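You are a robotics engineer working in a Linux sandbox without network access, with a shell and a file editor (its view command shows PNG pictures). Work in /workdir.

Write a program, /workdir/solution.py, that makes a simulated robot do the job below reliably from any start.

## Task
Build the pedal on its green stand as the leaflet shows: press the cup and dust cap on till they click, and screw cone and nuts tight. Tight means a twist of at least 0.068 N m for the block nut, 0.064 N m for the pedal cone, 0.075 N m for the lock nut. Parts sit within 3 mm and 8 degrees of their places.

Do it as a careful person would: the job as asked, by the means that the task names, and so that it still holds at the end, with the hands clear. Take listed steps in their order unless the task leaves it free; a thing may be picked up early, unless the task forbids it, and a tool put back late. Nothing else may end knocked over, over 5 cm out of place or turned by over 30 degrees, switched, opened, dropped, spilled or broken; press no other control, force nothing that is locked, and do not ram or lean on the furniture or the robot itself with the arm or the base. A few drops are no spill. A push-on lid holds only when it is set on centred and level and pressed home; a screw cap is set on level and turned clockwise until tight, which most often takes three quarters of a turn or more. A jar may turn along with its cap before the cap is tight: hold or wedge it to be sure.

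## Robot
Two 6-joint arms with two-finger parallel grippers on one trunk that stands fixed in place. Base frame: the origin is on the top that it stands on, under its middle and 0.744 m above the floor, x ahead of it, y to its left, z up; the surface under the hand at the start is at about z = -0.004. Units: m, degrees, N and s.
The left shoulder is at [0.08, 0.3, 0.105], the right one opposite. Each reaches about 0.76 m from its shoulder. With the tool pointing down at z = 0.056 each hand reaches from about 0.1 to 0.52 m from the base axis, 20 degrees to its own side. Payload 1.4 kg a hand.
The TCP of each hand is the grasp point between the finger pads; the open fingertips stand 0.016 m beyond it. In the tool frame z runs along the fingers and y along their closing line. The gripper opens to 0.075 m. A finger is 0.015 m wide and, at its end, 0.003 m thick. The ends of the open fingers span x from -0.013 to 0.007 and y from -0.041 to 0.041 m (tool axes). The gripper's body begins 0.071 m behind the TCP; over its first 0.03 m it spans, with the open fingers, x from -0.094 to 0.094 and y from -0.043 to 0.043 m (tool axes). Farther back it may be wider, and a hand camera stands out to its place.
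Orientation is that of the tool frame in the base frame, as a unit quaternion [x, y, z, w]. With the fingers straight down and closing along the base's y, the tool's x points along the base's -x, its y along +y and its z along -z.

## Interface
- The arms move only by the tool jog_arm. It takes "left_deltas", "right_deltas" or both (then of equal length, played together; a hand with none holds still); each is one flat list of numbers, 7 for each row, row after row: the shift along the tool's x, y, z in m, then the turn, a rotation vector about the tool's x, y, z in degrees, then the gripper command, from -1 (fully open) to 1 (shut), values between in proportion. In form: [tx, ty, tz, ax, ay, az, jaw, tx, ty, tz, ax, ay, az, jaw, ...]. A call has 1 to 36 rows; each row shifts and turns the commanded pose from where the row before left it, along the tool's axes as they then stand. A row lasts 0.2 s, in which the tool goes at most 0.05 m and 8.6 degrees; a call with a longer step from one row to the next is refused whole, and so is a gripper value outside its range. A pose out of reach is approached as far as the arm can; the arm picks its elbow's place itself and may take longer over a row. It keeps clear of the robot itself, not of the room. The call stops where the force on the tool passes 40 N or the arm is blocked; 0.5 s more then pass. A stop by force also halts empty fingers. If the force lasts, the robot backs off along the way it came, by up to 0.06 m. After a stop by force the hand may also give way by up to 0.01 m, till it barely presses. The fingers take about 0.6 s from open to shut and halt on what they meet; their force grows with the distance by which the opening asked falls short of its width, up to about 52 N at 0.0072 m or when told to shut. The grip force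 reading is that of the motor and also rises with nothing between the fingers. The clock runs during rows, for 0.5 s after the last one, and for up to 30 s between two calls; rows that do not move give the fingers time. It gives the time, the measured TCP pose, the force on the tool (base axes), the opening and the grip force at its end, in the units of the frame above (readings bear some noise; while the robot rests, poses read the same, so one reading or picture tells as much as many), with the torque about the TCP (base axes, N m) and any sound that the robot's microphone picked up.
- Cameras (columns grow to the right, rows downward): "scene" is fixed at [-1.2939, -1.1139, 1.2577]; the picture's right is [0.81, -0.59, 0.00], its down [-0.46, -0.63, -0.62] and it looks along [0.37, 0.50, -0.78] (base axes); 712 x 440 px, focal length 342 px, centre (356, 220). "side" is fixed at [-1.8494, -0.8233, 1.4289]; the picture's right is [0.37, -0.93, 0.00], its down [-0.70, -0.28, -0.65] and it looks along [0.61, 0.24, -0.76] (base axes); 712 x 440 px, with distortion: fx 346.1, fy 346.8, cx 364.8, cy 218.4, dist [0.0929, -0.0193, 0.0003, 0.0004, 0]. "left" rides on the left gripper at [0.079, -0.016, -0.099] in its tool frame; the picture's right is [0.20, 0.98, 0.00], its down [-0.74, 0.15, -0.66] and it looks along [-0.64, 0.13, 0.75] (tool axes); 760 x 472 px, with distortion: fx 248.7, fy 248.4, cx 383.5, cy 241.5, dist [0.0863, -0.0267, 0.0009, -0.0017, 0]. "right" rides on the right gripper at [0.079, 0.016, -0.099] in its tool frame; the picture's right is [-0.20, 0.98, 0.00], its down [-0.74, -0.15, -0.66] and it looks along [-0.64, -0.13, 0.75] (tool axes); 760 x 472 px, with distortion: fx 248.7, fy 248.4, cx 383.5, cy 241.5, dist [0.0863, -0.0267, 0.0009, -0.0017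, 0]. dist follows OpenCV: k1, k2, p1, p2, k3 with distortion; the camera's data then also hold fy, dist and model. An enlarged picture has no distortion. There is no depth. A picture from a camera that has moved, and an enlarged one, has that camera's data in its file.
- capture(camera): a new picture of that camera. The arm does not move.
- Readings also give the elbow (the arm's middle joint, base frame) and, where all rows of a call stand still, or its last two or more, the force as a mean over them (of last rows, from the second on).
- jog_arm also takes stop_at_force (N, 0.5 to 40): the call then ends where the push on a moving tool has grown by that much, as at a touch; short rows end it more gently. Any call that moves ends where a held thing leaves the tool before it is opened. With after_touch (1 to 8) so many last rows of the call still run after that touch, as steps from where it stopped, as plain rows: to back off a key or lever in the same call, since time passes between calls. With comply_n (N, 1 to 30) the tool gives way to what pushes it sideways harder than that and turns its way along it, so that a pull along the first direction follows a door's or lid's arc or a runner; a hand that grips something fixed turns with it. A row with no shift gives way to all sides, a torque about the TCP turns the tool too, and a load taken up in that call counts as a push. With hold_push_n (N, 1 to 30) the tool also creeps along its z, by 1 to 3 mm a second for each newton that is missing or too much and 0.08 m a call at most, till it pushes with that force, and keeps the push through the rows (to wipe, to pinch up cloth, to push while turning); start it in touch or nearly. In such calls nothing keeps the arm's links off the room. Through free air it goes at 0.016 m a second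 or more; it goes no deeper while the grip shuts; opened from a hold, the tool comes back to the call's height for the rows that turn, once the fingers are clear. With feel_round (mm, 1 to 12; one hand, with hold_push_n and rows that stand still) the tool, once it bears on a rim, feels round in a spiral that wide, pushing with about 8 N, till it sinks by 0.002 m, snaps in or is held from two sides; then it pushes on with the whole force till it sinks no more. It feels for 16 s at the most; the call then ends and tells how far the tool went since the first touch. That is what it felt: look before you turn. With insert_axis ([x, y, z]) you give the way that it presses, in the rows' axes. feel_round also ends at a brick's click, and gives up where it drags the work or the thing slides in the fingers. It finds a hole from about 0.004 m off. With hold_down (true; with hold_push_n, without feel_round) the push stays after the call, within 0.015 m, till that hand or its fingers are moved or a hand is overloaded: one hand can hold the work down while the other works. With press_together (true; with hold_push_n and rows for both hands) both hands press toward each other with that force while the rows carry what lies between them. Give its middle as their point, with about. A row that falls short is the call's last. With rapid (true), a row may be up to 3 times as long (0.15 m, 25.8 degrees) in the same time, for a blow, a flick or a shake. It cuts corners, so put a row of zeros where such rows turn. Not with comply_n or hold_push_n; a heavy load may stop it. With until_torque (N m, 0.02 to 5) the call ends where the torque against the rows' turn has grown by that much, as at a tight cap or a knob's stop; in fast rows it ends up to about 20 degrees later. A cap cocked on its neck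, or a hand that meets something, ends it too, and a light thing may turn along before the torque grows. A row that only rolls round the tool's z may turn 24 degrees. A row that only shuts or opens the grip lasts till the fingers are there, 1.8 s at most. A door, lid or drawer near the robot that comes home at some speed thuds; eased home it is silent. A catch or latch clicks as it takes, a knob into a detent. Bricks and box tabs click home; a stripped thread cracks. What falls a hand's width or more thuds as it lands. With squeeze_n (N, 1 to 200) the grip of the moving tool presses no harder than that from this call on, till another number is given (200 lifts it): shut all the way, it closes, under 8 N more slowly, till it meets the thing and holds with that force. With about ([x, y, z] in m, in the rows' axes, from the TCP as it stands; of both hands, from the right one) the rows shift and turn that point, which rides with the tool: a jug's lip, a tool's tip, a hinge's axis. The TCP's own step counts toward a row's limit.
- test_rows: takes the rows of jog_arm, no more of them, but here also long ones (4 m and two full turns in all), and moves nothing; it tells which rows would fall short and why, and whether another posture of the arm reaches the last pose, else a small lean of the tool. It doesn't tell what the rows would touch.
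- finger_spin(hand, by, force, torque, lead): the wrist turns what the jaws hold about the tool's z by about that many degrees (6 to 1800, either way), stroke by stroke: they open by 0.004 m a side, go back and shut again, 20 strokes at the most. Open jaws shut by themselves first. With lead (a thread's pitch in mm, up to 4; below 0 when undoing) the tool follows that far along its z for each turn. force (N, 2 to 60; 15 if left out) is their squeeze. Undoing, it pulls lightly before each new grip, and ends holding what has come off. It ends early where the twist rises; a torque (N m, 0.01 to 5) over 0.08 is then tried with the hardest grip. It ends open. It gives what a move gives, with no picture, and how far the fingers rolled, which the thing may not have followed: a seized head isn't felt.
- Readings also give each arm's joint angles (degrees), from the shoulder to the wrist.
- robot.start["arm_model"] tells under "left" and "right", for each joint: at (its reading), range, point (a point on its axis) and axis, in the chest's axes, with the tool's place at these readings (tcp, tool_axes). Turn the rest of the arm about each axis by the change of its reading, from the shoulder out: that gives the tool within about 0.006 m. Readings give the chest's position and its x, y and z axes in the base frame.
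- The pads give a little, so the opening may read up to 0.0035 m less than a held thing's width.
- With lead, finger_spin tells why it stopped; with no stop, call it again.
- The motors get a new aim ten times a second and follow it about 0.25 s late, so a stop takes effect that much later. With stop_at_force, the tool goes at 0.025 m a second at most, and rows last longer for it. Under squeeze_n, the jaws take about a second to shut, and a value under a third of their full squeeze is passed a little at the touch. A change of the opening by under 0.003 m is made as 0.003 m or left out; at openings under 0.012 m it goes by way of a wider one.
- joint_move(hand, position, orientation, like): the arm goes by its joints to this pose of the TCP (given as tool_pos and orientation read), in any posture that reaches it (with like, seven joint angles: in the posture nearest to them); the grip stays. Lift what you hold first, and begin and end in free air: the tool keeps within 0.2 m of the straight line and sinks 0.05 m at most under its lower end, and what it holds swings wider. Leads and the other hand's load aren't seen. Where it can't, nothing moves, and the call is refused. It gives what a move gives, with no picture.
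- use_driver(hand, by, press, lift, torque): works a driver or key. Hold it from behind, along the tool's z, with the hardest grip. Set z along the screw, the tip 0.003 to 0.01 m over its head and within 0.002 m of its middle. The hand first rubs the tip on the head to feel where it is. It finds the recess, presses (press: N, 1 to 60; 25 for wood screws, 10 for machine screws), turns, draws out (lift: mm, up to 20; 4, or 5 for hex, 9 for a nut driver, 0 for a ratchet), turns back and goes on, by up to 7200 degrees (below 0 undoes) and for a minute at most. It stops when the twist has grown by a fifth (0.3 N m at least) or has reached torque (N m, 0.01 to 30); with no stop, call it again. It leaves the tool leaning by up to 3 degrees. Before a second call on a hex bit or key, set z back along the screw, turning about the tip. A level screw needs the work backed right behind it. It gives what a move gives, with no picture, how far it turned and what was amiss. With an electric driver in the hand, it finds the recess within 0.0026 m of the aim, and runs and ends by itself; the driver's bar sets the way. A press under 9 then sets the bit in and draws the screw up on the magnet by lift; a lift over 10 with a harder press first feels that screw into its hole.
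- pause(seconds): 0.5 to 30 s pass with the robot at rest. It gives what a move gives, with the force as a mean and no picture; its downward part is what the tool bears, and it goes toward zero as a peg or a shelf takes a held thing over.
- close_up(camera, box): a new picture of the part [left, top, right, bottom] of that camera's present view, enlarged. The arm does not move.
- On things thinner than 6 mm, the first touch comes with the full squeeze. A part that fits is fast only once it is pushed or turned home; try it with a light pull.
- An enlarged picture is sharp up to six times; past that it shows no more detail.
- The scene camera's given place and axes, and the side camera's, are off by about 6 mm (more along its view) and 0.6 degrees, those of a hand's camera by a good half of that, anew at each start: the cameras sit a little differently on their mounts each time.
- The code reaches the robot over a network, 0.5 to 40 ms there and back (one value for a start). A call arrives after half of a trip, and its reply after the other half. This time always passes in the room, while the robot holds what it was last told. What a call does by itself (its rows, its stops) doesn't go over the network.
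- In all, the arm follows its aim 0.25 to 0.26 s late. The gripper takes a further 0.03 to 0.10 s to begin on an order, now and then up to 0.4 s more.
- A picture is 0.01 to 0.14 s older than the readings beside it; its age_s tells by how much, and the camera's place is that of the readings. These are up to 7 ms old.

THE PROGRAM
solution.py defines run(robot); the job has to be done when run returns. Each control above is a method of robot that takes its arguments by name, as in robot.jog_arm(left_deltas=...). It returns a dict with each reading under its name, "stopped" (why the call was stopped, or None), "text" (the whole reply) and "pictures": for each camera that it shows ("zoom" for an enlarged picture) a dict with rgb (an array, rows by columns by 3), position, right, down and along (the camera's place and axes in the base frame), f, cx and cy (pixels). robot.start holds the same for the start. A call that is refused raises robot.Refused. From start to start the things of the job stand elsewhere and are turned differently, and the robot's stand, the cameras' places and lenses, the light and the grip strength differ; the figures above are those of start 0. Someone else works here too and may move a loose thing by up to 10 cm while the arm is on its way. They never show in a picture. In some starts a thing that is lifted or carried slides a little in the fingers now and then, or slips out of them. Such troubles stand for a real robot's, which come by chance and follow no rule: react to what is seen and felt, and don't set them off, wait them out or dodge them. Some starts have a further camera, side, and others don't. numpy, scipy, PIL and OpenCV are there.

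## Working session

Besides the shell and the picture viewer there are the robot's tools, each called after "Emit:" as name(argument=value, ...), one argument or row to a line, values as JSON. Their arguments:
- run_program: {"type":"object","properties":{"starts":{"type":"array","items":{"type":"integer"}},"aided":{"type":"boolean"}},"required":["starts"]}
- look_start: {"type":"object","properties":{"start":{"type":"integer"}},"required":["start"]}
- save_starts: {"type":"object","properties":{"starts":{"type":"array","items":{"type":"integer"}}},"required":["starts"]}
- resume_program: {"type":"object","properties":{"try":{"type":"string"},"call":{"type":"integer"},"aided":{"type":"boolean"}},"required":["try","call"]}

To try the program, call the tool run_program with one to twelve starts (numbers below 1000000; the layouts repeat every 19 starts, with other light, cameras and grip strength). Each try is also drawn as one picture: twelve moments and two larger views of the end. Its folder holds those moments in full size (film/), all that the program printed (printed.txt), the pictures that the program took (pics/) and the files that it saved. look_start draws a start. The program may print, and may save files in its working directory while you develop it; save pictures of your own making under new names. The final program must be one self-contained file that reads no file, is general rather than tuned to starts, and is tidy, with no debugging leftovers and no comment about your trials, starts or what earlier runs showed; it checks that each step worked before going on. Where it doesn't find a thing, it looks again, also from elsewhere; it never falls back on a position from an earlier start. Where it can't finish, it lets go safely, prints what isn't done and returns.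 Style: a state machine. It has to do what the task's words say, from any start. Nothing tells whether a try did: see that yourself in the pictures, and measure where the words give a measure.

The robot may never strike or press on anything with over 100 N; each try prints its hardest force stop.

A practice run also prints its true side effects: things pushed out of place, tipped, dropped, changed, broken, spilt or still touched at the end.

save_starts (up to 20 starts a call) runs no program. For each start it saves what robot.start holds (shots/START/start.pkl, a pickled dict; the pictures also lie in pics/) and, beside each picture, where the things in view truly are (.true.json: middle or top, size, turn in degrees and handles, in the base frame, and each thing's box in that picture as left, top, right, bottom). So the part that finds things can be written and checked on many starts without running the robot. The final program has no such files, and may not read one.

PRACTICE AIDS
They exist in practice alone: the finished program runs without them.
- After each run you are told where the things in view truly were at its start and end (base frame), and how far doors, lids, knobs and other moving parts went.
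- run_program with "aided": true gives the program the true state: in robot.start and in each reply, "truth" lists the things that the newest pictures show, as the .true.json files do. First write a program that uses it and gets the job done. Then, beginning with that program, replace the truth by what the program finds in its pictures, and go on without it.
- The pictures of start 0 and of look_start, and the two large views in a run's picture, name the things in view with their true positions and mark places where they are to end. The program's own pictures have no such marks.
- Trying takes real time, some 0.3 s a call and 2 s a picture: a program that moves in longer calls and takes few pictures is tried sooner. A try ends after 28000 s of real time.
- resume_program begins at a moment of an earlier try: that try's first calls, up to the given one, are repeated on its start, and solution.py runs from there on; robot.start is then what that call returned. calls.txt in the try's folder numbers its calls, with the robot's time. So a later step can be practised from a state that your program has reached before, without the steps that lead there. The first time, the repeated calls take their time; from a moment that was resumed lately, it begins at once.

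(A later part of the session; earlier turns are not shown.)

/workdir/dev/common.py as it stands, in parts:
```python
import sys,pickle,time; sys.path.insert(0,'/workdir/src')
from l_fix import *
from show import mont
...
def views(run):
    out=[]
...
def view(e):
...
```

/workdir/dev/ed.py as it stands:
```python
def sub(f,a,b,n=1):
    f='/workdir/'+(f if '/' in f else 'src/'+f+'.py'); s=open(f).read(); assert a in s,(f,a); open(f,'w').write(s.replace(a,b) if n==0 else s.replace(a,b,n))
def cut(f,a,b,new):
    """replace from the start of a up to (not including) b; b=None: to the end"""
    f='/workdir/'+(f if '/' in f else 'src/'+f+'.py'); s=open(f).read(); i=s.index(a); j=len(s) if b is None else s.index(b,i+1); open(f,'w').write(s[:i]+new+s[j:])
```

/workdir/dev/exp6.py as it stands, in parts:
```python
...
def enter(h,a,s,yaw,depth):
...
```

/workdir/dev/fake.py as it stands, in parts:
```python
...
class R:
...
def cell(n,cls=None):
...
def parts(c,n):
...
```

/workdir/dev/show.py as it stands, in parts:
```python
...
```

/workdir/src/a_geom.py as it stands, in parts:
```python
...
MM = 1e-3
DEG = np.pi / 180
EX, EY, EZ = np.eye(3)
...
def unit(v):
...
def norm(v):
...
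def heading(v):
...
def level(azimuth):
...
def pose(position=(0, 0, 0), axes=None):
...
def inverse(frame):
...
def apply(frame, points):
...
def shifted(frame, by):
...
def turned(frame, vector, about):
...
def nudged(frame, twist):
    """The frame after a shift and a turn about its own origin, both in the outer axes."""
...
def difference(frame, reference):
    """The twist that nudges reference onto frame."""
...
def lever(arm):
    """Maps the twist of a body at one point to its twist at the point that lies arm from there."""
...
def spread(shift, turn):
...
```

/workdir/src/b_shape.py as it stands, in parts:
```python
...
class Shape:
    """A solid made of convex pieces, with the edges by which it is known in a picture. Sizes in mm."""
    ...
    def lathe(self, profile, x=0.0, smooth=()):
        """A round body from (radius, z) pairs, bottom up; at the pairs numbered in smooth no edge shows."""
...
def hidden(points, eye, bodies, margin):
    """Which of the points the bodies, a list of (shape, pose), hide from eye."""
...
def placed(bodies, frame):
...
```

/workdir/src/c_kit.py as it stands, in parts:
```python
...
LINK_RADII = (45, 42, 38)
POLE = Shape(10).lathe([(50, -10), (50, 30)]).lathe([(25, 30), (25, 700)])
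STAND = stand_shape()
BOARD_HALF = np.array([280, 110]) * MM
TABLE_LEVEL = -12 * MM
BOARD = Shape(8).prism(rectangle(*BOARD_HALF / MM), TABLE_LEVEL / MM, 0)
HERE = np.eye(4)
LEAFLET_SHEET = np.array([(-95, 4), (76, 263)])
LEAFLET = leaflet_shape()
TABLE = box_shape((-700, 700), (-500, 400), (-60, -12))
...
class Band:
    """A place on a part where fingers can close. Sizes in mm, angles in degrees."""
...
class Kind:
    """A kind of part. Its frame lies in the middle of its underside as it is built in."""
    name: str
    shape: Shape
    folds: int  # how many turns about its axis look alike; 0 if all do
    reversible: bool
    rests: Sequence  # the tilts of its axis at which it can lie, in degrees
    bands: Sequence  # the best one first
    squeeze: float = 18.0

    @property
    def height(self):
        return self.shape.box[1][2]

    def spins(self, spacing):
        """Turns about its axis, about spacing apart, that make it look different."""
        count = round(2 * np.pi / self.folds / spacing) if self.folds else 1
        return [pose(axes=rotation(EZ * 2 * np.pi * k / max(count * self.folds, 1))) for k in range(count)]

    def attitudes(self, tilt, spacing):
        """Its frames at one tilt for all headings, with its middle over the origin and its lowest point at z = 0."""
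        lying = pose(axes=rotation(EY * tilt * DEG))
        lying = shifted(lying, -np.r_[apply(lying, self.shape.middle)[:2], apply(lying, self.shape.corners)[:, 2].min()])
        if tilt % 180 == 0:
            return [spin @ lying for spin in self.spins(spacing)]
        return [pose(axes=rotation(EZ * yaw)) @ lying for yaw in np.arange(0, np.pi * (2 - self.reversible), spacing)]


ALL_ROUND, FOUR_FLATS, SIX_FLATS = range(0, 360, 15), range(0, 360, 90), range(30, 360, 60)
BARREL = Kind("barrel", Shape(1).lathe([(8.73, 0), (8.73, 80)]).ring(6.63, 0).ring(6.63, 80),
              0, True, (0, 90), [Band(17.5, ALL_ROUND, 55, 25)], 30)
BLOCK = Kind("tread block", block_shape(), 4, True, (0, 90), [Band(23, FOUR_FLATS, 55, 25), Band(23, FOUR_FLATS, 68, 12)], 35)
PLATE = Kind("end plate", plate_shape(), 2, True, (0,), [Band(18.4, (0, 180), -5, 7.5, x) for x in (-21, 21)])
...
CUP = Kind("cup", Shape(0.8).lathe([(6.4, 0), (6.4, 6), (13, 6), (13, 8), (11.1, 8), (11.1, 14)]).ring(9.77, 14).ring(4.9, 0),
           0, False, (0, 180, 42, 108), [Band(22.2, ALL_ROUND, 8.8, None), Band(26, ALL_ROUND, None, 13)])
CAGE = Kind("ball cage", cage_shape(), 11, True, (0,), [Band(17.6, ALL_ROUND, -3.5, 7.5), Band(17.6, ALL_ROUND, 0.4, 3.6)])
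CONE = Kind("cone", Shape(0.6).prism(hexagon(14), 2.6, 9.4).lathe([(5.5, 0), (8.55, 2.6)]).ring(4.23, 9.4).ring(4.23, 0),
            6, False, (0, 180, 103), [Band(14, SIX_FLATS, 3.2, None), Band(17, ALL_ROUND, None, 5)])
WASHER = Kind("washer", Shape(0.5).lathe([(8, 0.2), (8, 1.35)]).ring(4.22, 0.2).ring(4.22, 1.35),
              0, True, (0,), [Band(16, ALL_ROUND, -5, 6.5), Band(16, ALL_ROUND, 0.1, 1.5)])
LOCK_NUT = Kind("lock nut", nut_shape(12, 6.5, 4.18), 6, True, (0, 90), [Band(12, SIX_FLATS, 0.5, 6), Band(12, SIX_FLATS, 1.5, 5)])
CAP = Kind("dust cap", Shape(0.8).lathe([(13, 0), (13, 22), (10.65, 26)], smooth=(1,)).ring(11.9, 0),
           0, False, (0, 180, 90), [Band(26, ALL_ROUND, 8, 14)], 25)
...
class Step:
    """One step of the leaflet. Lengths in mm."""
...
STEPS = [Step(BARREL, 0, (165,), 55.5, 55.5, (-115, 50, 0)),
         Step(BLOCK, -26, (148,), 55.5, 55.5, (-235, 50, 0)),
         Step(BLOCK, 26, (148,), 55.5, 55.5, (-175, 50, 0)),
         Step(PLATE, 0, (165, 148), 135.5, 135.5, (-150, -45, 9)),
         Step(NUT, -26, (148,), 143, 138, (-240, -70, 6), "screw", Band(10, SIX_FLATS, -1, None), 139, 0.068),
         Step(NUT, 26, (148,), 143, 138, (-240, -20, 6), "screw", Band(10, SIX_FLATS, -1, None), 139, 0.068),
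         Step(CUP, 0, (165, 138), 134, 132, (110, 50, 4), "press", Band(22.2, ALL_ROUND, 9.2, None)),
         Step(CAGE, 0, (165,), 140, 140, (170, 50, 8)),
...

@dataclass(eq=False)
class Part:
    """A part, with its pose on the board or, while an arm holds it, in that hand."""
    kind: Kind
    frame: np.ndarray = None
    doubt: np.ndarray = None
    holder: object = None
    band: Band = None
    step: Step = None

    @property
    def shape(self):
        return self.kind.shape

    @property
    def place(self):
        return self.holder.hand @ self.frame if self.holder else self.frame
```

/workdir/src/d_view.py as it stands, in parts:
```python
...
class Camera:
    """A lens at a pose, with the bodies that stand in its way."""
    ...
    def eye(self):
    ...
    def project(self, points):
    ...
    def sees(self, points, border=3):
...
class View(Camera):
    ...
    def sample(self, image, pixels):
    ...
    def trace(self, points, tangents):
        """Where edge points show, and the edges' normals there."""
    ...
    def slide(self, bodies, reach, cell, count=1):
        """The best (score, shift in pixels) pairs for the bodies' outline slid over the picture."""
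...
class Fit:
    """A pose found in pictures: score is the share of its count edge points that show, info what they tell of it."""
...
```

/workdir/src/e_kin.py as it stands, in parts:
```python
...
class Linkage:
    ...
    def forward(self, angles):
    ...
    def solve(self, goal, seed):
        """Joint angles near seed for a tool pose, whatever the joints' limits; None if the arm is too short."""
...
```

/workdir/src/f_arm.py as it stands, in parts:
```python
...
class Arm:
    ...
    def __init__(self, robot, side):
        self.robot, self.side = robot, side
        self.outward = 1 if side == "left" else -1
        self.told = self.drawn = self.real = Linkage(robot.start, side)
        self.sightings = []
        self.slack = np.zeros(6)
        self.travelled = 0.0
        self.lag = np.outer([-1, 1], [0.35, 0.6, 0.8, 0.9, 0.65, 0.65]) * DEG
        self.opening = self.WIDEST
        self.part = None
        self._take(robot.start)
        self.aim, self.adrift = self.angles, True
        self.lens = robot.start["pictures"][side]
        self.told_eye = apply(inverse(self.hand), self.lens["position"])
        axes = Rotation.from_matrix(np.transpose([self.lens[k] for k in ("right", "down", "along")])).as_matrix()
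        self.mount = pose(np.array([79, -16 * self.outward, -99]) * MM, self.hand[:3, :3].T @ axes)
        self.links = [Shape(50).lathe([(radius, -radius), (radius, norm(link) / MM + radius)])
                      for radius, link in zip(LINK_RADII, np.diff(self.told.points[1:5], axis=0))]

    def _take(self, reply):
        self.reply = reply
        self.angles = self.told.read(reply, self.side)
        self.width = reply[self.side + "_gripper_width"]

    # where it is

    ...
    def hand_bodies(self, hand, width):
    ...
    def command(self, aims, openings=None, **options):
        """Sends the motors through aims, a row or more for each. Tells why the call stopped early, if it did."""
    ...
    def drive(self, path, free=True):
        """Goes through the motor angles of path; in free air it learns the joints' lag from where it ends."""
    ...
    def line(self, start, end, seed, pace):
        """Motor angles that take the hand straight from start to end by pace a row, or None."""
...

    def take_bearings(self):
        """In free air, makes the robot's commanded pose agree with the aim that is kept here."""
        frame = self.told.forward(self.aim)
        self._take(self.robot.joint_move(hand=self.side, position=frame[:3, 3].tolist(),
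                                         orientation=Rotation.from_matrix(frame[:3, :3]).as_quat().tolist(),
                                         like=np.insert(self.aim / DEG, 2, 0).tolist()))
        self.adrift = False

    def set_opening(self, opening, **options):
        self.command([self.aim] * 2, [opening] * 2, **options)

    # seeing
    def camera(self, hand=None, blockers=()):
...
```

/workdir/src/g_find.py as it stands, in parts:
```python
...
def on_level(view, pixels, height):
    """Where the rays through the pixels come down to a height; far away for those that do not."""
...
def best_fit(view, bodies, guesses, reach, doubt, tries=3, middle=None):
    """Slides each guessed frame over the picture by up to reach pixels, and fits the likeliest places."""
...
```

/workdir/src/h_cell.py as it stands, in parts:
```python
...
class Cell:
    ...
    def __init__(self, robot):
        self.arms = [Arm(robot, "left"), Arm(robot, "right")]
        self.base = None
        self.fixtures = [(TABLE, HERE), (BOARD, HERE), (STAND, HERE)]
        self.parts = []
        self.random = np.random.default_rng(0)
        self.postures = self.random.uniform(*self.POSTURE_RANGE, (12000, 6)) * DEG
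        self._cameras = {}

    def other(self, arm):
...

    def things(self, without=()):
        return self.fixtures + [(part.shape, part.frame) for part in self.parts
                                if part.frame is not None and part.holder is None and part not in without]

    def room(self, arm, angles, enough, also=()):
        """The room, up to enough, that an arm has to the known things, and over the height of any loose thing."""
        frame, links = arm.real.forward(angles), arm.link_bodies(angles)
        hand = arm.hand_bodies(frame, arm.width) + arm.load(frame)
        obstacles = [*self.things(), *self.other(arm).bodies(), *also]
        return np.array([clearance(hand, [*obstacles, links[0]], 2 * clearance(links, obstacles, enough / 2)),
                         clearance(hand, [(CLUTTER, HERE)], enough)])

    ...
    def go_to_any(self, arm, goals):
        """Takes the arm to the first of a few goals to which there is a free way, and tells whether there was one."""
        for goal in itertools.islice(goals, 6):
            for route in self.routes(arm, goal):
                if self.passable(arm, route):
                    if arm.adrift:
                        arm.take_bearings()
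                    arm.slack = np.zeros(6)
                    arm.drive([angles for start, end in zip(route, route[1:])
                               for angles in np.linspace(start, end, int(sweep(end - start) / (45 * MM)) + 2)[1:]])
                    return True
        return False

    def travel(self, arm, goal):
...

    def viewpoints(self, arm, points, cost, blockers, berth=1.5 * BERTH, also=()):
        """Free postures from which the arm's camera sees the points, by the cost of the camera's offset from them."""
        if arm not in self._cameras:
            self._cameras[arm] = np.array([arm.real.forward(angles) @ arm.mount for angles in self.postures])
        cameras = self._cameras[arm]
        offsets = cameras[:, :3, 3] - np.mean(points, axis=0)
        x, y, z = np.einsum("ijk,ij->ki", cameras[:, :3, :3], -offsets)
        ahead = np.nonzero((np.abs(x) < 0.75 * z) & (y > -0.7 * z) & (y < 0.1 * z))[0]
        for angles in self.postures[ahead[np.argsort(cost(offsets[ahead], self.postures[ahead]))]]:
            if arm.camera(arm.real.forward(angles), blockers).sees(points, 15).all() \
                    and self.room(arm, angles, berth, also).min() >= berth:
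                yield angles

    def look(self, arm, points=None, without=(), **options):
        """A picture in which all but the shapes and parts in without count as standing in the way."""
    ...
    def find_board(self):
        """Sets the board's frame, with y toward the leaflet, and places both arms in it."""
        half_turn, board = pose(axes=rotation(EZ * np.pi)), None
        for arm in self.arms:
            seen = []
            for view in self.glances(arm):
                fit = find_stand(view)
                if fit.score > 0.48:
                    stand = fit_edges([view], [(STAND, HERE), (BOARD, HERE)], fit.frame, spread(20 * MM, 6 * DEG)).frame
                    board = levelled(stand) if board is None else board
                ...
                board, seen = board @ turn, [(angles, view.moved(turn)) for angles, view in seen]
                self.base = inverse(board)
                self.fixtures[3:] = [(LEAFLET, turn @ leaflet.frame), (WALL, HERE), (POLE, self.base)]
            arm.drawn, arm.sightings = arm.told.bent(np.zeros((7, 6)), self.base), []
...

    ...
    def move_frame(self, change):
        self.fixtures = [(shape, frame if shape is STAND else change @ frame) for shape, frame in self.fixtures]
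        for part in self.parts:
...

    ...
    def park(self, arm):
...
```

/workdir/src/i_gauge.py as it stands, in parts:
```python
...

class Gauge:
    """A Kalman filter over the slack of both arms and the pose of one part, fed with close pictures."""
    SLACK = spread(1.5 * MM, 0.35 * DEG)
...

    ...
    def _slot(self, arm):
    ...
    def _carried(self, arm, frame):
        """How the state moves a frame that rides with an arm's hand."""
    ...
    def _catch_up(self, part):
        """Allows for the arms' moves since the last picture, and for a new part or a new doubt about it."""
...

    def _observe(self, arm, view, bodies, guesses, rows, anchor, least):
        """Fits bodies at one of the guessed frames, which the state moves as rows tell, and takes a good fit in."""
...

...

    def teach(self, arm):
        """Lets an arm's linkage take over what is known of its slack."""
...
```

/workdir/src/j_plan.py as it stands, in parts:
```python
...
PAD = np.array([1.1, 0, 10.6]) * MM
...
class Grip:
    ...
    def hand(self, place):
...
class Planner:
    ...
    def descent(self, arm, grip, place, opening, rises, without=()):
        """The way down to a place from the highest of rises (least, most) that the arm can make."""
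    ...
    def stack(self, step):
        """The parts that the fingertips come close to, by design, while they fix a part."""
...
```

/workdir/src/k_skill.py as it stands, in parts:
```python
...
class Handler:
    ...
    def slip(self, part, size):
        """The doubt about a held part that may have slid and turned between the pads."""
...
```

```bash
cd /workdir/dev; cat > t8.py <<'EOF'
from common import *
import fake
def foreground(view):
    """How unlike the wood of board and table each pixel is, from 0 to 1; -1 where known things are in the way."""
    w,h=view.size
    grid=np.stack(np.meshgrid(np.arange(1.5,w,4),np.arange(1.5,h,4)),axis=-1)
    ground=on_level(view,grid.reshape(-1,2),1*MM)
    free=((np.abs(ground[:,:2])<(0.5,0.33)).all(axis=1)&~hidden(ground,view.eye,view.blockers,3*MM)).reshape(grid.shape[:2])
    inward=(BOARD_HALF-np.abs(ground[:,:2])).min(axis=1).reshape(free.shape)
    tone=cv2.GaussianBlur(view.tone,(0,0),1.0)
    small=view.sample(tone,grid)
    odd=np.full((h,w),9.0,np.float32)
    for zone in (free&(inward>10*MM),free&(inward<-20*MM)):
        if zone.sum()>400:
            s=small[zone]; mean=np.median(s,axis=0); cov=np.diag([.12,.04,.02])**2
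            for _ in range(3):
                d=np.einsum('ij,jk,ik->i',s-mean,np.linalg.inv(cov),s-mean); k=s[d<10]
                mean,cov=k.mean(axis=0),np.cov(k.T)+np.diag([.08,.02,.01])**2
            odd=np.minimum(odd,np.linalg.norm((tone-mean)@np.linalg.cholesky(np.linalg.inv(cov)),axis=2))
    return np.clip((odd-2.5)/3,0,1),cv2.resize(free.astype(np.uint8),(w,h),interpolation=cv2.INTER_NEAREST)
if __name__=='__main__':
  ims=[]
  for s,ns in ((6,(0,)),(8,(0,)),(11,(0,-3)),(15,(-3,-6))):
    V=views(f'009_start{s}'); c=fake.cell(s)
    S=[e for e in V if e['tag']=='survey']
    for n in ns:
        v=view(S[n]); v.blockers+=c.fixtures[2:]; t0=time.time(); F,free=foreground(v); print(time.time()-t0)
        m=np.dstack([F*255,F*255,np.maximum(F*255,(1-free)*120)]).astype(np.uint8); m[free==0]=(0,0,120)
        ims+=[cv2.resize(x[::-1,::-1],(380,236),interpolation=cv2.INTER_AREA) for x in (v.rgb,m)]
  cv2.imwrite('/workdir/pics/m.png',np.vstack([np.hstack(ims[i:i+4]) for i in range(0,len(ims),4)])[:,:,::-1])
EOF
python3 t8.py
```

```text
0.07009243965148926
0.06532502174377441
0.05219411849975586
0.0650339126586914
0.0733952522277832
0.06455588340759277
```

View /workdir/pics/m.png

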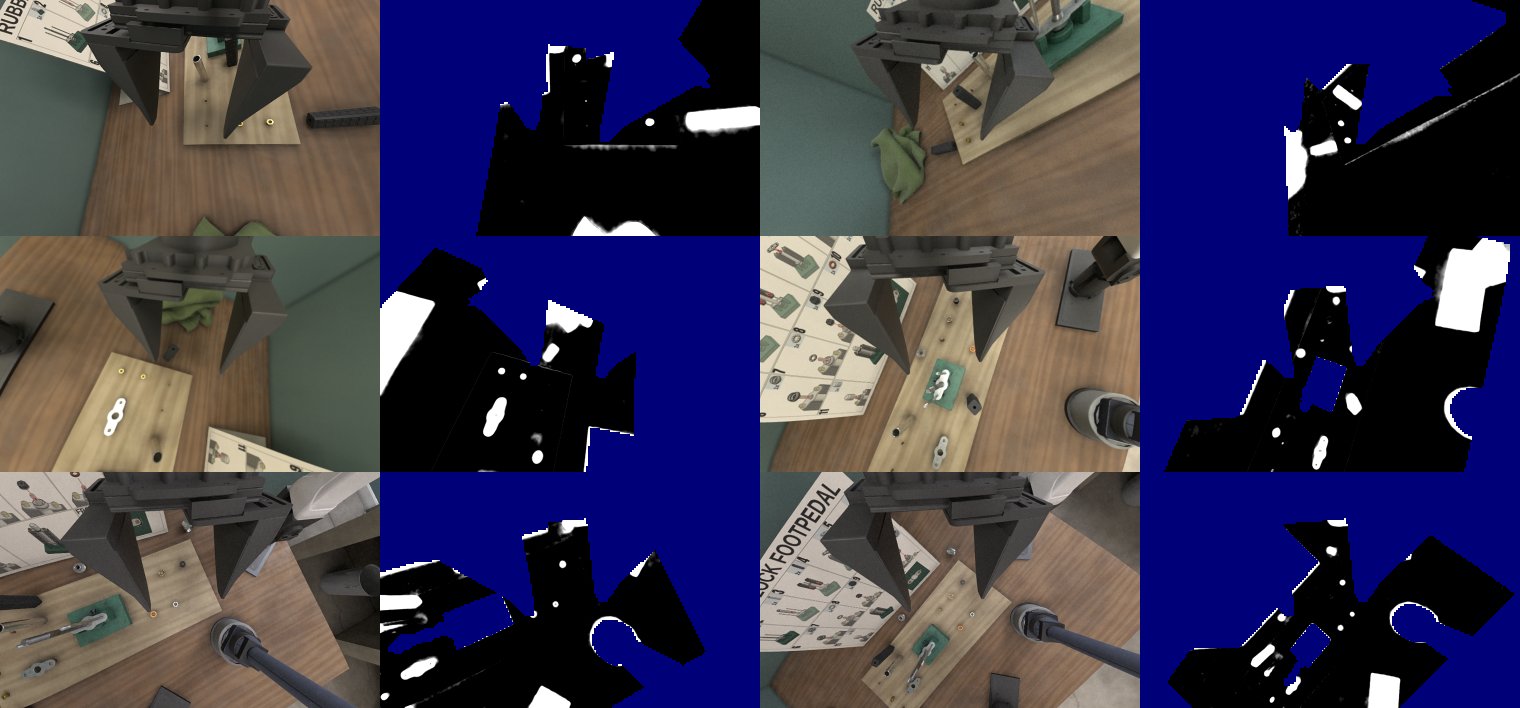

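```bash
cd /workdir && cat > src/m_search.py <<'EOF'
from l_fix import *


# ---------------------------------------------------------------- looking for parts

def silhouette(view, shape, frame):
    mask = np.zeros(view.size[::-1], np.uint8)
    cv2.fillConvexPoly(mask, cv2.convexHull(np.round(view.project(apply(frame, shape.corners))).astype(np.int32)), 1)
    return mask


def resting_doubt(kind, frame, shift):
    carry, lean = lever(-frame[:3, :3] @ kind.shape.middle), 1 if abs(frame[2, 2]) > 0.95 else 4
    return carry @ spread(np.array([shift, shift, 2.5 * MM]), np.array([lean, lean, 6]) * DEG) @ carry.T


class Finder:
    """Looks for parts: on their pegs, and wherever something shows that is not the wood of board and table."""
    AREA = np.array([0.48, 0.32])
    SPOTS = np.array(list(itertools.product(np.arange(-0.44, 0.45, 0.04), np.arange(-0.28, 0.29, 0.04), [0.01])))
    RANGE = 0.34

    def __init__(self, cell):
        self.cell = cell
        self.woods = {arm: {} for arm in cell.arms}

    def missing(self):
        return [part for part in self.cell.parts if part.frame is None]

    def accept(self, kind, frame):
        part = next(part for part in self.missing() if part.kind is kind)
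        part.frame, part.doubt = frame, resting_doubt(kind, frame, 3 * MM)
        trace("  FOUND", kind.name, apply(frame, kind.shape.middle) / MM, frame[:3, 2].round(2))  # DEV

    def inward(self, points):
        """How far inside the board's rim the points lie."""
        return (BOARD_HALF - np.abs(apply(inverse(self.cell.board), points)[..., :2])).min(axis=-1)

    def patches(self, arm, view, oddness):
        """The patches of a picture that are unlike the wood, each with whether all of it shows."""
        grid = np.stack(np.meshgrid(*(np.arange(1.5, size, 4) for size in view.size)), axis=-1)
        ground = on_level(view, grid.reshape(-1, 2), 1 * MM)
        free = (np.abs(ground[:, :2]) < self.AREA).all(axis=1) & ~hidden(ground, view.eye, view.blockers, 3.5 * MM)
        tone, inward = cv2.GaussianBlur(view.tone, (0, 0), 0.8), self.inward(ground)
        for name, zone in (("board", inward > 10 * MM), ("table", inward < -20 * MM)):
            samples = view.sample(tone, grid).reshape(-1, 3)[zone & free]
            if len(samples) > 600:
                mean, covariance = np.median(samples, axis=0), np.diag([0.12, 0.04, 0.02]) ** 2
                for _ in range(3):
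                    misfit = (np.linalg.solve(covariance, (samples - mean).T).T * (samples - mean)).sum(axis=1)
                    usual = samples[misfit <= max(10, np.percentile(misfit, 20))]
                    mean, covariance = usual.mean(axis=0), np.cov(usual.T) + np.diag([0.08, 0.02, 0.01]) ** 2
                self.woods[arm][name] = mean, np.linalg.cholesky(np.linalg.inv(covariance))
        mask = free = cv2.resize(free.reshape(grid.shape[:2]).astype(np.uint8), view.size, interpolation=cv2.INTER_NEAREST)
        for mean, whitening in self.woods[arm].values():
            mask = mask & (np.linalg.norm((tone - mean) @ whitening, axis=2) > oddness)
        for operation, size in ((cv2.MORPH_CLOSE, 7), (cv2.MORPH_OPEN, 7)):
            mask = cv2.morphologyEx(mask, operation, cv2.getStructuringElement(cv2.MORPH_ELLIPSE, (size, size)))
        count, labels = cv2.connectedComponents(mask)
        inner = cv2.erode(free, np.ones((5, 5), np.uint8), borderValue=0)
        return [(labels == k, inner[labels == k].mean() > 0.97) for k in range(1, count)]

    def laid(self, view, pixel, kind, tilt):
        """The frames of a part that shows at the pixel and lies at that tilt on the board or on the table."""
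        attitudes, frames = kind.attitudes(tilt, 12 * DEG), []
        for floor, side in ((0, 1), (TABLE_LEVEL, -1)):
            spot = on_level(view, pixel, floor + apply(attitudes[0], kind.shape.middle)[2])[0]
            if side * self.inward(spot) > -10 * MM or side < 0 and not frames:
                frames += [shifted(attitude, (*spot[:2], floor)) for attitude in attitudes]
        return frames

    def fit_resting(self, view, spot, kind, tilt):
        """The best fit of a part at that tilt that covers the spot in the picture."""
        bodies, pixel, scale = [(kind.shape, HERE)], view.project(spot)[0], view.focal[0] / norm(spot - view.eye)
        if kind is BARREL:  # it mirrors the wood, so that only one of its ends may stand out
            places = [place for frame in self.laid(view, pixel, kind, tilt)
                      for place in view.slide(placed(bodies, frame), kind.shape.radius * scale, 4)]
            pixel = pixel + max(places, key=lambda place: place[0], default=(0, 0))[1]
        return best_fit(view, bodies, self.laid(view, pixel, kind, tilt), 10 * MM * scale,
                        lambda frame: resting_doubt(kind, frame, 10 * MM))

    def identify(self, arm, wide, patch, view, spot):
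        """What a patch of the wide picture is, by the enlarged view of it: (how sure, kind, frame)."""
        wanted, verdicts = [part.kind for part in self.missing()], [(0.0, None, None)]
        brightest = max(mean[0] for mean, _ in self.woods[arm].values())
        size = np.sqrt(patch.sum() / np.pi) * apply(inverse(wide.frame), spot)[2] / wide.focal[0]
        for kind in dict.fromkeys(part.kind for part in self.cell.parts if not part.step):
            for tilt in kind.rests if size < 2 * kind.shape.radius else ():
                fit = self.fit_resting(view, spot, kind, tilt)
                cover, core = silhouette(wide, kind.shape, fit.frame), silhouette(view, kind.shape, fit.frame)
                core = view.tone[cv2.erode(core, np.ones((7, 7), np.uint8)) > 0, 0]
                if fit.merit > 0.33 and cover.any() and len(core):
                    explained = cv2.dilate(cover, np.ones((7, 7), np.uint8))[patch].mean()
                    filled = 0.6 if kind is BARREL else patch[cover > 0].mean()
                    dark = np.percentile(core, 75) < brightest - 0.45
                    sure = (fit.merit + 0.6 * explained + 0.3 * filled - 0.3 * (dark != (kind in (BLOCK, CONE)))
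                            - 0.1 * (kind not in wanted) - 0.06 * (tilt % 180 != 0))
                    verdicts.append((sure, kind, fit.frame))
                    fit.told = "%s%d %.2f (m%.2f e%.2f f%.2f d%.2f)" % (kind.name, tilt, sure, fit.merit, explained, filled, np.percentile(core, 75) - brightest); self.told.append((sure, fit.told))  # DEV
        return max(verdicts, key=lambda verdict: verdict[0])

    def check_pegs(self, arm, wide):
        for step in STEPS:
            kind, frame = step.kind, self.cell.board @ pose(np.array(step.peg) * MM)
            corners, distance = apply(frame, kind.shape.corners), norm(frame[:3, 3] - wide.eye)
            if any(part.kind is kind for part in self.missing()) and (step.peg[2] or kind is BARREL) \
                    and distance < self.RANGE and wide.sees(corners + MM * EZ, 10).mean() > 0.85:
                view = self.cell.look(arm, corners, [BOARD, TABLE], border=16)
                fit = best_fit(view, [(kind.shape, HERE)], [frame @ spin for spin in kind.spins(10 * DEG)],
                               10 * MM * view.focal[0] / distance, lambda guess: resting_doubt(kind, guess, 5 * MM))
                trace("  peg", view.n, kind.name, round(fit.merit, 2), (fit.frame[:3, 3] - frame[:3, 3]) / MM)  # DEV
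                if fit.merit > 0.42:
                    self.accept(kind, fit.frame)
                    wide.blockers.append((kind.shape, fit.frame))

    def scan(self, arm, oddness):
        """Examines all that is near the camera. Tells which spots it has seen, and where else something may be."""
        wide, leads = self.cell.look(arm, without=[BOARD, TABLE]), []
        self.check_pegs(arm, wide)
        for patch, whole in self.patches(arm, wide, oddness):
            ground = on_level(wide, np.argwhere(patch)[:, ::-1], 8 * MM)
            spot, extent = ground.mean(axis=0), norm(np.ptp(ground, axis=0))
            if not self.missing() or extent > 0.22:
                continue
            if not whole or norm(spot - wide.eye) > self.RANGE + 0.04:
                leads += [spot] * bool(whole)
                continue
            view = self.cell.look(arm, ground, [BOARD, TABLE], border=45)
            self.told = []  # DEV
            sure, kind, frame = self.identify(arm, wide, patch, view, spot)
            trace("  patch", view.n, (spot / MM).round(), [t for _, t in sorted(self.told)[:-3:-1]])  # DEV
            if sure > 1.08 and any(part.kind is kind for part in self.missing()):
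                self.accept(kind, frame)
        seen = np.linalg.norm(self.SPOTS - wide.eye, axis=1) < self.RANGE
        for offset in np.array([(28, 0, 0), (-28, 0, 0), (0, 28, 0), (0, -28, 0), (0, 0, 50)]) * MM:
            seen &= arm.camera().sees(self.SPOTS + offset)
        return seen & wide.sees(self.SPOTS), leads

    def visit(self, spot, skew):
        """Brings a camera above the spot, and toward skew from it. Gives the arm, or None if none can see the spot."""
        for arm in sorted(self.cell.arms, key=lambda arm: abs(norm(arm.foot - spot) - 0.3)):
            def cost(offsets, postures):
                return 9 * np.linalg.norm(offsets - skew - 0.21 * EZ, axis=1) + 0.2 * np.linalg.norm(postures - arm.angles, axis=1)

            goals = self.cell.viewpoints(arm, spot + np.array([(-20, -20, 0), (20, 20, 0), (0, 0, 30)]) * MM, cost,
                                         self.cell.fixtures[2:])
            goals = [goal for goal in itertools.islice(goals, 3) if norm(arm.camera(arm.real.forward(goal)).eye - spot) < self.RANGE]
            if goals:
                self.cell.park(self.cell.other(arm))
                arm.set_opening(arm.WIDEST)
                if self.cell.go_to_any(arm, goals):
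                    return arm
        return None

    def search(self, hints):
        """Scans the table, from the hints outward and more keenly each round, until no part is missing."""
        for oddness in (4.3, 3.6, 3.0):
            unseen, leads = np.ones(len(self.SPOTS), bool), list(hints)
            while self.missing() and unseen.any():
                remoteness = np.linalg.norm(self.SPOTS[:, None, :2] - np.array(leads)[:, :2], axis=2).min(axis=1)
                index = np.argmin(np.where(unseen, remoteness + 0.2 * np.linalg.norm(self.SPOTS * (1, 2, 0), axis=1), np.inf))
                arm = self.visit(self.SPOTS[index], 0.07 * level(self.cell.random.uniform(0, 2 * np.pi)))
                unseen &= np.linalg.norm(self.SPOTS - self.SPOTS[index], axis=1) > 0.045
                trace("  visit", self.SPOTS[index], arm and arm.side, unseen.sum())  # DEV
                if arm:
                    seen, found = self.scan(arm, oddness)
                    unseen, leads = unseen & ~seen, leads + found
            if not self.missing():
                return
EOF
cd dev; python3 - <<'EOF'
from ed import *
sub('c_kit','lathe([(50, -10), (50, 30)])','lathe([(60, -10), (60, 30)])')
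sub('h_cell','''    def things(self''','''    @property
    def board(self):
        return self.fixtures[1][1]

    def things(self''')
sub('dev/common.py','from l_fix import *','import glob,os; exec("from %s import *"%os.path.basename(sorted(glob.glob("/workdir/src/[a-z]_*.py"))[-1])[:-3])')
EOF
cat > t8.py <<'EOF'
"""finder on the stored surveys of run 009: wide views + whatever close-up was taken from the same posture"""
from common import *
import fake,m_search
m_search.trace=print
for s in map(int,sys.argv[1:]):
    V=views(f'009_start{s}'); c=fake.cell(s); fake.parts(c,s); T=[(p.kind,apply(p.frame,p.shape.middle),p.frame[2,2]) for p in c.parts]
    for p in c.parts: p.frame=None
    F=Finder(c)
    for e in V:
        if e['tag']!='survey' or e['pic']['f']>270: continue
        arm=c.arms[e['side']=='right']; w=view(e); w.blockers+=c.fixtures[2:]
        same=[x for x in V if norm(x['frame'][:3,3]-e['frame'][:3,3])<.002 and x['pic']['f']>270]
        for patch,whole in F.patches(arm,w,4.3):
            g=on_level(w,np.argwhere(patch)[:,::-1],8*MM); spot=g.mean(0)
            if not whole or norm(np.ptp(g,axis=0))>.22 or norm(spot-w.eye)>.38: continue
            near=min(T,key=lambda t:norm(w.project(t[1])-w.project(spot))); true=near[0].name[:7]+'%d'%(np.arccos(np.clip(near[2],-1,1))/DEG) if norm(w.project(near[1])-w.project(spot))<(45 if near[0] is BARREL else 16) else '-'
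            Z=[x for x in same if Camera({**x['pic'],'rgb':w.rgb},x['frame']).sees(g,15).all()]
            if not Z: print(s,e['n'],true,'no zoom'); continue
            x=max(Z,key=lambda x:x['pic']['f']); v=view(x); v.blockers+=c.fixtures[2:]; F.told=[]
            sure,kind,frame=F.identify(arm,w,patch,v,spot); R=sorted(F.told)[::-1]
            if true!='-' or sure>.9: print(s,x['n'],'f%d'%x['pic']['f'],true,'|',R[0][1] if R else '',R[1][1].split('(')[0] if len(R)>1 else '')
EOF
(python3 t8.py 6 11 > /tmp/a.txt 2>&1 &  python3 t8.py 8 15 > /tmp/b.txt 2>&1; wait; cat /tmp/a.txt /tmp/b.txt)
```

```text
6 35 f375 tread b90 | end plate0 0.79 (m0.41 e0.63 f0.99 d-0.80) dust cap90 0.76 
6 36 f477 block n0 | block nut0 1.56 (m0.66 e1.00 f1.00 d0.47) lock nut0 1.28 
6 34 barrel0 no zoom
6 42 f588 lock nu0 | lock nut0 1.65 (m0.75 e1.00 f1.00 d-0.18) block nut0 1.40 
6 42 f588 washer0 | washer0 1.81 (m0.91 e1.00 f1.00 d-0.07) barrel0 1.41 
6 58 f398 washer0 | washer0 1.76 (m0.86 e1.00 f0.99 d-0.02) ball cage0 1.56 
6 58 f398 cup0 | cup0 1.47 (m0.57 e1.00 f1.00 d-0.09) cup180 1.43 
6 59 f476 lock nu0 | lock nut0 1.61 (m0.71 e1.00 f0.99 d0.23) block nut0 1.41 
6 59 f476 cone0 | ball cage0 1.72 (m0.83 e1.00 f1.00 d-0.40) washer0 1.59 
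6 62 f546 washer0 | washer0 1.79 (m0.90 e1.00 f0.97 d0.11) ball cage0 1.63 
6 62 f546 lock nu0 | lock nut0 1.58 (m0.68 e1.00 f0.99 d0.07) block nut0 1.40 
11 34 barrel0 no zoom
11 36 f513 end pla0 | end plate0 1.75 (m0.85 e1.00 f0.99 d0.50) dust cap90 1.00 
11 36 f513 block n0 | block nut0 1.60 (m0.70 e1.00 f1.00 d-0.09) lock nut0 1.28 
11 36 f513 block n0 | block nut0 1.57 (m0.67 e1.00 f1.00 d0.13) lock nut0 1.23 
11 36 f513 tread b0 | tread block0 1.40 (m0.50 e1.00 f0.98 d-0.97) dust cap90 1.00 
11 38 f414 tread b0 | tread block0 1.55 (m0.66 e1.00 f0.96 d-0.64) dust cap90 1.02 
11 60 f405 washer0 | washer0 1.73 (m0.84 e1.00 f0.97 d-0.17) ball cage0 1.56 
11 61 f568 lock nu0 | lock nut0 1.64 (m0.74 e1.00 f1.00 d-0.01) block nut0 1.34 
11 61 f568 cone0 | cone0 1.53 (m0.64 e1.00 f0.98 d-0.65) cone180 1.48 
11 63 f474 tread b0 | tread block0 1.47 (m0.59 e1.00 f0.94 d-0.60) dust cap90 1.03 
11 64 f533 cup0 | cup0 1.51 (m0.64 e1.00 f0.90 d-0.22) cup180 1.47 
8 37 f453 tread b90 | tread block90 1.36 (m0.53 e1.00 f0.96 d-0.76) barrel90 0.71 
8 38 f605 block n0 | block nut0 1.55 (m0.65 e1.00 f0.99 d-0.29) block nut90 1.28 
8 38 f605 - | barrel90 1.25 (m0.53 e1.00 f0.60 d-0.42) cone103 1.23 
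8 37 f453 - | cup108 1.01 (m0.38 e1.00 f0.30 d-0.24) cone103 0.93 
8 38 f605 block n0 | block nut0 1.46 (m0.57 e1.00 f0.99 d-0.33) block nut90 1.28 
8 38 f605 tread b0 | tread block0 1.42 (m0.53 e1.00 f0.95 d-0.81) tread block90 1.17 
8 42 - no zoom
8 44 f555 washer0 | washer0 1.67 (m0.83 e1.00 f0.80 d-0.13) ball cage0 1.47 
8 44 f555 lock nu0 | lock nut0 1.51 (m0.62 e1.00 f0.95 d0.07) block nut0 1.37 
8 44 f555 cone0 | cone0 1.45 (m0.56 e1.00 f0.94 d-0.74) cone180 1.36 
8 44 f555 dust ca0 | cone103 1.27 (m0.48 e1.00 f0.85 d-1.07) cup108 0.88 
8 44 f555 dust ca0 | dust cap0 1.25 (m0.51 e1.00 f0.47 d-0.11) cup0 1.20 
8 49 f524 lock nu0 | lock nut0 1.64 (m0.75 e1.00 f0.97 d-0.16) block nut0 1.37 
8 49 f524 washer0 | washer0 1.80 (m0.90 e1.00 f0.99 d-0.02) ball cage0 1.50 
8 50 f518 dust ca0 | dust cap0 1.48 (m0.71 e1.00 f0.55 d0.06) cup0 1.30 
8 50 f518 - | barrel0 1.16 (m0.38 e1.00 f0.60 d-0.04) cone103 1.08 
8 50 f518 cup0 | cup0 1.63 (m0.74 e1.00 f0.95 d-0.03) cup180 1.56 
8 52 f588 lock nu0 | lock nut0 1.66 (m0.76 e1.00 f0.99 d-0.14) block nut0 1.37 
8 52 f588 washer0 | washer0 1.77 (m0.91 e1.00 f0.88 d-0.11) lock nut0 1.40 
15 34 tread b0 no zoom
15 35 f496 end pla0 | end plate0 1.74 (m0.84 e1.00 f0.99 d0.58) dust cap90 0.99 
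15 35 f496 block n0 | block nut0 1.52 (m0.62 e1.00 f1.00 d-0.29) lock nut0 1.24 
15 39 f383 washer0 | washer0 1.52 (m0.83 e1.00 f0.28 d-0.22) ball cage0 1.24 
15 39 f383 washer0 | washer0 1.53 (m0.83 e1.00 f0.31 d-0.22) ball cage0 1.25 
15 37 block n0 no zoom
15 40 dust ca90 no zoom
15 42 f533 cone0 | ball cage0 1.50 (m0.62 e1.00 f0.93 d-0.36) washer0 1.48 
15 42 f533 lock nu0 | lock nut0 1.52 (m0.65 e1.00 f0.90 d0.29) block nut0 1.39 
15 65 f517 lock nu0 | lock nut0 1.65 (m0.77 e1.00 f0.93 d0.02) block nut0 1.41 
15 65 f517 cone0 | ball cage0 1.62 (m0.74 e1.00 f0.95 d-0.44) washer0 1.58 
```

```bash
cd /workdir/dev; python3 - <<'EOF'
from ed import *
# ---- kit
sub('c_kit','''HERE = np.eye(4)
''','''PEG = Shape(10).lathe([(4, 0), (4, 16)])
HERE = np.eye(4)
''')
sub('c_kit','''    def spins(self''','''    @property
    def thin(self):
        return self.height < 5 * MM

    @property
    def keyed(self):
        """Whether its turn about its axis matters on the pedal."""
        return self.folds in (2, 4)

    @property
    def swivels(self):
        """Whether it turns between the pads at the least touch."""
        return self.thin and not self.keyed

    def spins(self''')
cut('c_kit','         Step(CUP, 0,','\n\n\n@dataclass(eq=False)\nclass Part','''         Step(CUP, 0, (165,), 134, 132, (110, 50, 4), "press", Band(22.2, ALL_ROUND, 9.2, None)),
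         Step(CAGE, 0, (165,), 141, 141, (170, 50, 8)),
         Step(CONE, 0, (165,), 150.6, 144.7, (230, 50, 5), "screw", Band(14, SIX_FLATS, 2.8, None), 147.3, 0.064),
         Step(WASHER, 0, (165,), 154.6, 154.6, (110, -40, 9)),
         Step(LOCK_NUT, 0, (165,), 162, 156.5, (170, -40, 6), "screw", Band(12, SIX_FLATS, -1, None), 157.5, 0.075),
         Step(CAP, 0, (165, 146), 142.4, 140.2, (230, -40, 0), "press", Band(0, ALL_ROUND, 27, None))]''')
sub('c_kit','''    step: Step = None
''','''    step: Step = None
    clarity: float = 0.0  # how well it has shown in the hand
''')
# ---- arm
sub('f_arm','''        self.part = None
        self._take''','''        self.part = self.twin = self.way_out = None
        self.sounds = []
        self._take''')
sub('f_arm','''        self.width = reply[self.side + "_gripper_width"]
''','''        self.width = reply[self.side + "_gripper_width"]
        self.sounds += [str(reply["heard"])] if reply.get("heard") else []
''')
sub('f_arm','''                self.aim, self.adrift = self.angles, True
                return''','''                self.twin._take(self.reply)
                for arm in (self, self.twin):
                    arm.aim, arm.adrift = arm.angles, True
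                return''')
sub('f_arm','''    def take_bearings(self):''','''    def back_out(self):
        """Leaves a tight place along the straight way by which the hand came in."""
        if self.way_out:
            way, end = self.way_out
            lengths = np.arange((end - self.hand[:3, 3]) @ way, 0, -4 * MM)
            path = next(filter(None, (self.line(self.hand, shifted(self.hand, length * way), self.angles, 8 * MM)
                                      for length in lengths)), None)
            if path:
                self.drive(path, free=False)
            self.way_out = None

    def take_bearings(self):''')
sub('f_arm','''        self.command([self.aim] * 2, [opening] * 2, **options)
''','''        if opening != self.opening or options:
            self.command([self.aim] * 2, [opening] * 2, **options)

    def holds(self, width):
        return -4 * MM < self.width - width < 0.16 * width + 0.5 * MM
''')
# ---- cell
cut('h_cell','        self.base = None','    def room(','''        self.arms[0].twin, self.arms[1].twin = self.arms[::-1]
        self.board = HERE
        self.furniture = []
        self.parts = [Part(step.kind) for step in STEPS]
        self.random = np.random.default_rng(0)
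        self.postures = self.random.uniform(*self.POSTURE_RANGE, (12000, 6)) * DEG
        self._hands = {}

    @property
    def floor(self):
        return [(TABLE, self.board), (BOARD, self.board)]

    def peg(self, step):
        return self.board @ pose(np.array(step.peg) * MM)

    def small_things(self, without=()):
        """The stand, the parts that no hand holds, and the bare pegs."""
        lying = [part for part in self.parts if part.frame is not None and part.holder is None]
        pegs = [pose(self.peg(step)[:3, 3] * (1, 1, 0)) for step in STEPS]
        return [(STAND, HERE), *((part.shape, part.frame) for part in lying if part not in without),
                *((PEG, peg) for peg in pegs if all(norm(part.frame[:2, 3] - peg[:2, 3]) > 12 * MM for part in lying))]

    def things(self, without=()):
        return self.floor + self.furniture + self.small_things(without)

    def heard(self, *words):
        return any(word in sound for arm in self.arms for sound in arm.sounds for word in words)

    def hush(self):
        for arm in self.arms:
            arm.sounds.clear()

    def hands(self, arm):
        """The hand's pose in each of the sample postures."""
        if arm not in self._hands:
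            self._hands[arm] = np.array([arm.real.forward(angles) for angles in self.postures])
        return self._hands[arm]

''')
sub('h_cell','''        if arm not in self._cameras:
            self._cameras[arm] = np.array([arm.real.forward(angles) @ arm.mount for angles in self.postures])
        cameras = self._cameras[arm]
''','''        cameras = self.hands(arm) @ arm.mount
''')
sub('h_cell','self.other(arm)','arm.twin',0)
sub('h_cell','self.fixtures[3:]','self.furniture',0)
sub('h_cell','''                self.base = inverse(board)
''','')
sub('h_cell','self.base','inverse(board)',0)
sub('h_cell','self.fixtures = [(shape, frame if shape is STAND else change @ frame) for shape, frame in self.fixtures]','self.board, self.furniture = change @ self.board, placed(self.furniture, change)')
sub('h_cell','self._cameras','self._hands',0)
sub('h_cell','''                    if arm.adrift:
                        arm.take_bearings()
''','''                    if arm.adrift:
                        arm.take_bearings()
''')
sub('h_cell','''    def viewpoints(self''','''    def enter(self, descent):
        """Takes an arm to the start of a descent, and notes that as its way out."""
        arm = descent.arm
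        self.travel(arm, descent.above)
        arm.way_out = descent.way, arm.hand[:3, 3]

    def viewpoints(self''')
# ---- gauge
cut('i_gauge','class Gauge','    """A Kalman','''def slip(part, size):
    """The doubt about a held part that may have slid and turned between the pads."""
    carry, pivot = lever(part.frame[:3, 3] - PAD), 10 if part.kind.swivels else 2
    return carry @ spread(size * np.array([1, 0.3, 1]) * MM, np.minimum(size * np.array([1.2, pivot, 1.2]), 12) * DEG) @ carry.T


class Gauge:
''')
cut('i_gauge','    def _observe','    def teach','''    def _fit(self, arm, view, bodies, guesses, rows, anchor):
        """Fits bodies at one of the guessed frames, which the state moves as rows tell."""
        view.frame = arm.hand @ arm.mount
        doubt = rows @ self.covariance @ rows.T + self.JITTER / 10
        carry = lever(guesses[0][:3, :3] @ anchor)[:3]
        reach = 3 * np.sqrt(np.linalg.eigvalsh(carry @ doubt @ carry.T)[-1]) / norm(apply(guesses[0], anchor) - view.eye)
        fit = best_fit(view, bodies, guesses, min(6 + reach * view.focal[0], 150), lambda _: doubt, 3, anchor)
        self.told = "%.2f/%d %s" % (fit.score, fit.count, "" if fit.info is None else (carry @ difference(fit.frame, fit.expected) / MM).round(1))  # DEV
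        return fit if fit.count >= 25 else Fit(fit.frame)

    def _absorb(self, fit, rows):
        doubt = rows @ self.covariance @ rows.T + self.JITTER / 10
        gain = self.covariance @ rows.T @ np.linalg.inv(doubt)
        change = gain @ difference(fit.frame, fit.expected)
        self.covariance = self.covariance - gain @ (doubt - np.linalg.inv(np.linalg.inv(doubt) + fit.info)) @ gain.T
        for arm in self.cell.arms:
            arm.slack = arm.slack + change[self._slot(arm)]
        self.part.frame = nudged(self.part.frame, change[12:])
        self.part.doubt = self.doubt = self.covariance[12:, 12:].copy()

    def _blockers(self, without):
        hands = [body for arm in self.cell.arms for body in arm.hand_bodies(arm.hand, arm.width)[:3]]
        return hands + [(part.shape, part.place) for part in self.cell.parts if part.frame is not None and part not in without]

    def _see_pedal(self, arm, view):
        built = [part for part in self.cell.parts if part.step and part.kind in (PLATE, CUP) and part is not self.part]
        bodies, rows = [(STAND, HERE), *((part.shape, part.frame) for part in built)], -self._carried(arm, HERE)
        view.blockers, view.ranging = self._blockers(built), abs(unit(view.eye[:2])[1]) > 0.5
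        fit = self._fit(arm, view, bodies, [HERE], rows, self.TIPS.mean(axis=0))
        trace("   pedal", view.n, arm.side, self.told)  # DEV
        if fit.score > 0.35:
            self._absorb(fit, rows)
        elif fit.count > 100:
            self.loosen(arm, 0.7)

    def _see_part(self, arm, view, variations):
        part = self.part
        view.blockers = [(STAND, HERE), *self._blockers([part])]
        rows = self._carried(part.holder, part.place) - self._carried(arm, part.place)
        rows[:, 12:] = np.kron(np.eye(2), part.holder.hand[:3, :3] if part.holder else np.eye(3))
        fit = self._fit(arm, view, [(part.shape, HERE)], [part.place @ each for each in variations], rows, part.shape.middle)
        trace("   part ", view.n, arm.side, self.told)  # DEV
        if arm is part.holder and fit.score < max(self.LEAST_SCORE, 0.75 * part.clarity):
            kept, self.covariance = self.covariance, self.covariance + block_diag(np.zeros((12, 12)), slip(part, 4))
            pivoted = [turned(part.place, arm.hand[:3, 1] * turn * DEG, apply(arm.hand, PAD)) for turn in self.PIVOTS]
            slid = self._fit(arm, view, [(part.shape, HERE)], pivoted, rows, part.shape.middle)
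            trace("   slid?", view.n, arm.side, self.told)  # DEV
            if slid.merit > fit.merit + 0.08:
                fit = slid
            else:
                self.covariance = kept
        if fit.score < self.LEAST_SCORE:
            return False
        part.frame = part.frame @ inverse(part.place) @ fit.expected
        part.clarity = fit.score if arm is part.holder else part.clarity
        self._absorb(fit, rows)
        return True

    def loosen(self, arm, size):
        """Adds to the doubt about where an arm is."""
        self._catch_up(self.part)
        self.covariance[self._slot(arm), self._slot(arm)] += size ** 2 * self.SLACK

    def inspect(self, arm, part, variations=(HERE,)):
        """Improves a part's pose with one arm's camera, and tells whether the part shows there."""
        self._catch_up(part)
        corners, slot = apply(part.place, part.shape.corners), self._slot(arm).start
        doubt = part.doubt[0, 0] + self.covariance[slot, slot] * (arm is not part.holder)
        view = arm.look(corners, border=arm.lens["f"] * (4 * MM + 3 * np.sqrt(doubt)) / norm(corners.mean(axis=0) - arm.camera().eye))
        view.ranging = part.shape.radius > 15 * MM or arm is not part.holder
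        return self._see_part(arm, view, variations)

    def measure(self, part, arms, variations=(HERE,)):
        """Improves the pose of a part on or over the pedal, and tells with which arms' cameras it shows."""
        self._catch_up(part)
        corners = apply(part.place, part.shape.corners[(part.shape.corners[:, 2] < 30 * MM) | bool(part.step)])
        views = {arm: arm.look(np.vstack([corners, self.TIPS]), border=10) for arm in arms}
        seen = []
        for arm in sorted(arms, key=lambda arm: arm is not part.holder):
            if arm is not part.holder:
                self._see_pedal(arm, views[arm])
            views[arm].ranging = part.shape.radius > 15 * MM
            if self._see_part(arm, views[arm], variations):
                seen.append(arm)
        if part.holder in views:
            self._see_pedal(part.holder, views[part.holder])
        trace("  at", part.place[:3, 3] / MM, "lean", part.place[:2, 2] / DEG, "yaw", round(heading(part.place[:3, 0]) / DEG, 1), "in hand", part.frame[:3, 3] / MM, part.frame[:3, 2].round(3))  # DEV
        return seen

''')
sub('i_gauge','''    TIPS = ''','''    LEAST_SCORE = 0.36
    PIVOTS = (0, -10, 10, -20, 20, -32, 32, -45, 45)
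    TIPS = ''')
# ---- finder
sub('m_search','self.cell.board @ pose(np.array(step.peg) * MM)','self.cell.peg(step)')
sub('m_search','[BOARD, TABLE]','self.GROUND',0)
sub('m_search','''    RANGE = 0.34
''','''    RANGE = 0.34
    GROUND = (BOARD, TABLE, PEG)
''')
sub('m_search','self.cell.fixtures[2:])','[(STAND, HERE), *self.cell.furniture])')
sub('m_search','self.cell.other(arm)','arm.twin')
sub('m_search','frame, 3 * MM)','frame, 4 * MM)')
sub('m_search','''                    sure = (fit.merit + 0.6 * explained + 0.3 * filled - 0.3 * (dark != (kind in (BLOCK, CONE)))''','''                    sure = (fit.merit + 0.6 * explained + 0.3 * filled - 0.3 * (kind is not CONE and dark != (kind is BLOCK))''')
sub('m_search','''            if not self.missing() or extent > 0.22:''','''            if not self.missing() or extent > 0.22 or hidden(spot[None], wide.eye, found, 3 * MM).any():''')
sub('m_search','''        wide, leads = self.cell.look(arm, without=self.GROUND), []''','''        wide, leads, found = self.cell.look(arm, without=self.GROUND), [], []''')
sub('m_search','''            if sure > 1.08 and any(part.kind is kind for part in self.missing()):
                self.accept(kind, frame)
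''','''            if sure > certainty and any(part.kind is kind for part in self.missing()):
                self.accept(kind, frame)
                found.append((kind.shape, frame))
''')
sub('m_search','def scan(self, arm, oddness)','def scan(self, arm, oddness, certainty)')
sub('m_search','self.scan(arm, oddness)','self.scan(arm, oddness, certainty)')
sub('m_search','for oddness in (4.3, 3.6, 3.0):','for oddness, certainty in ((4.3, 1.3), (3.6, 1.22), (3.0, 1.12)):')
EOF
```

```text
(no output)
```

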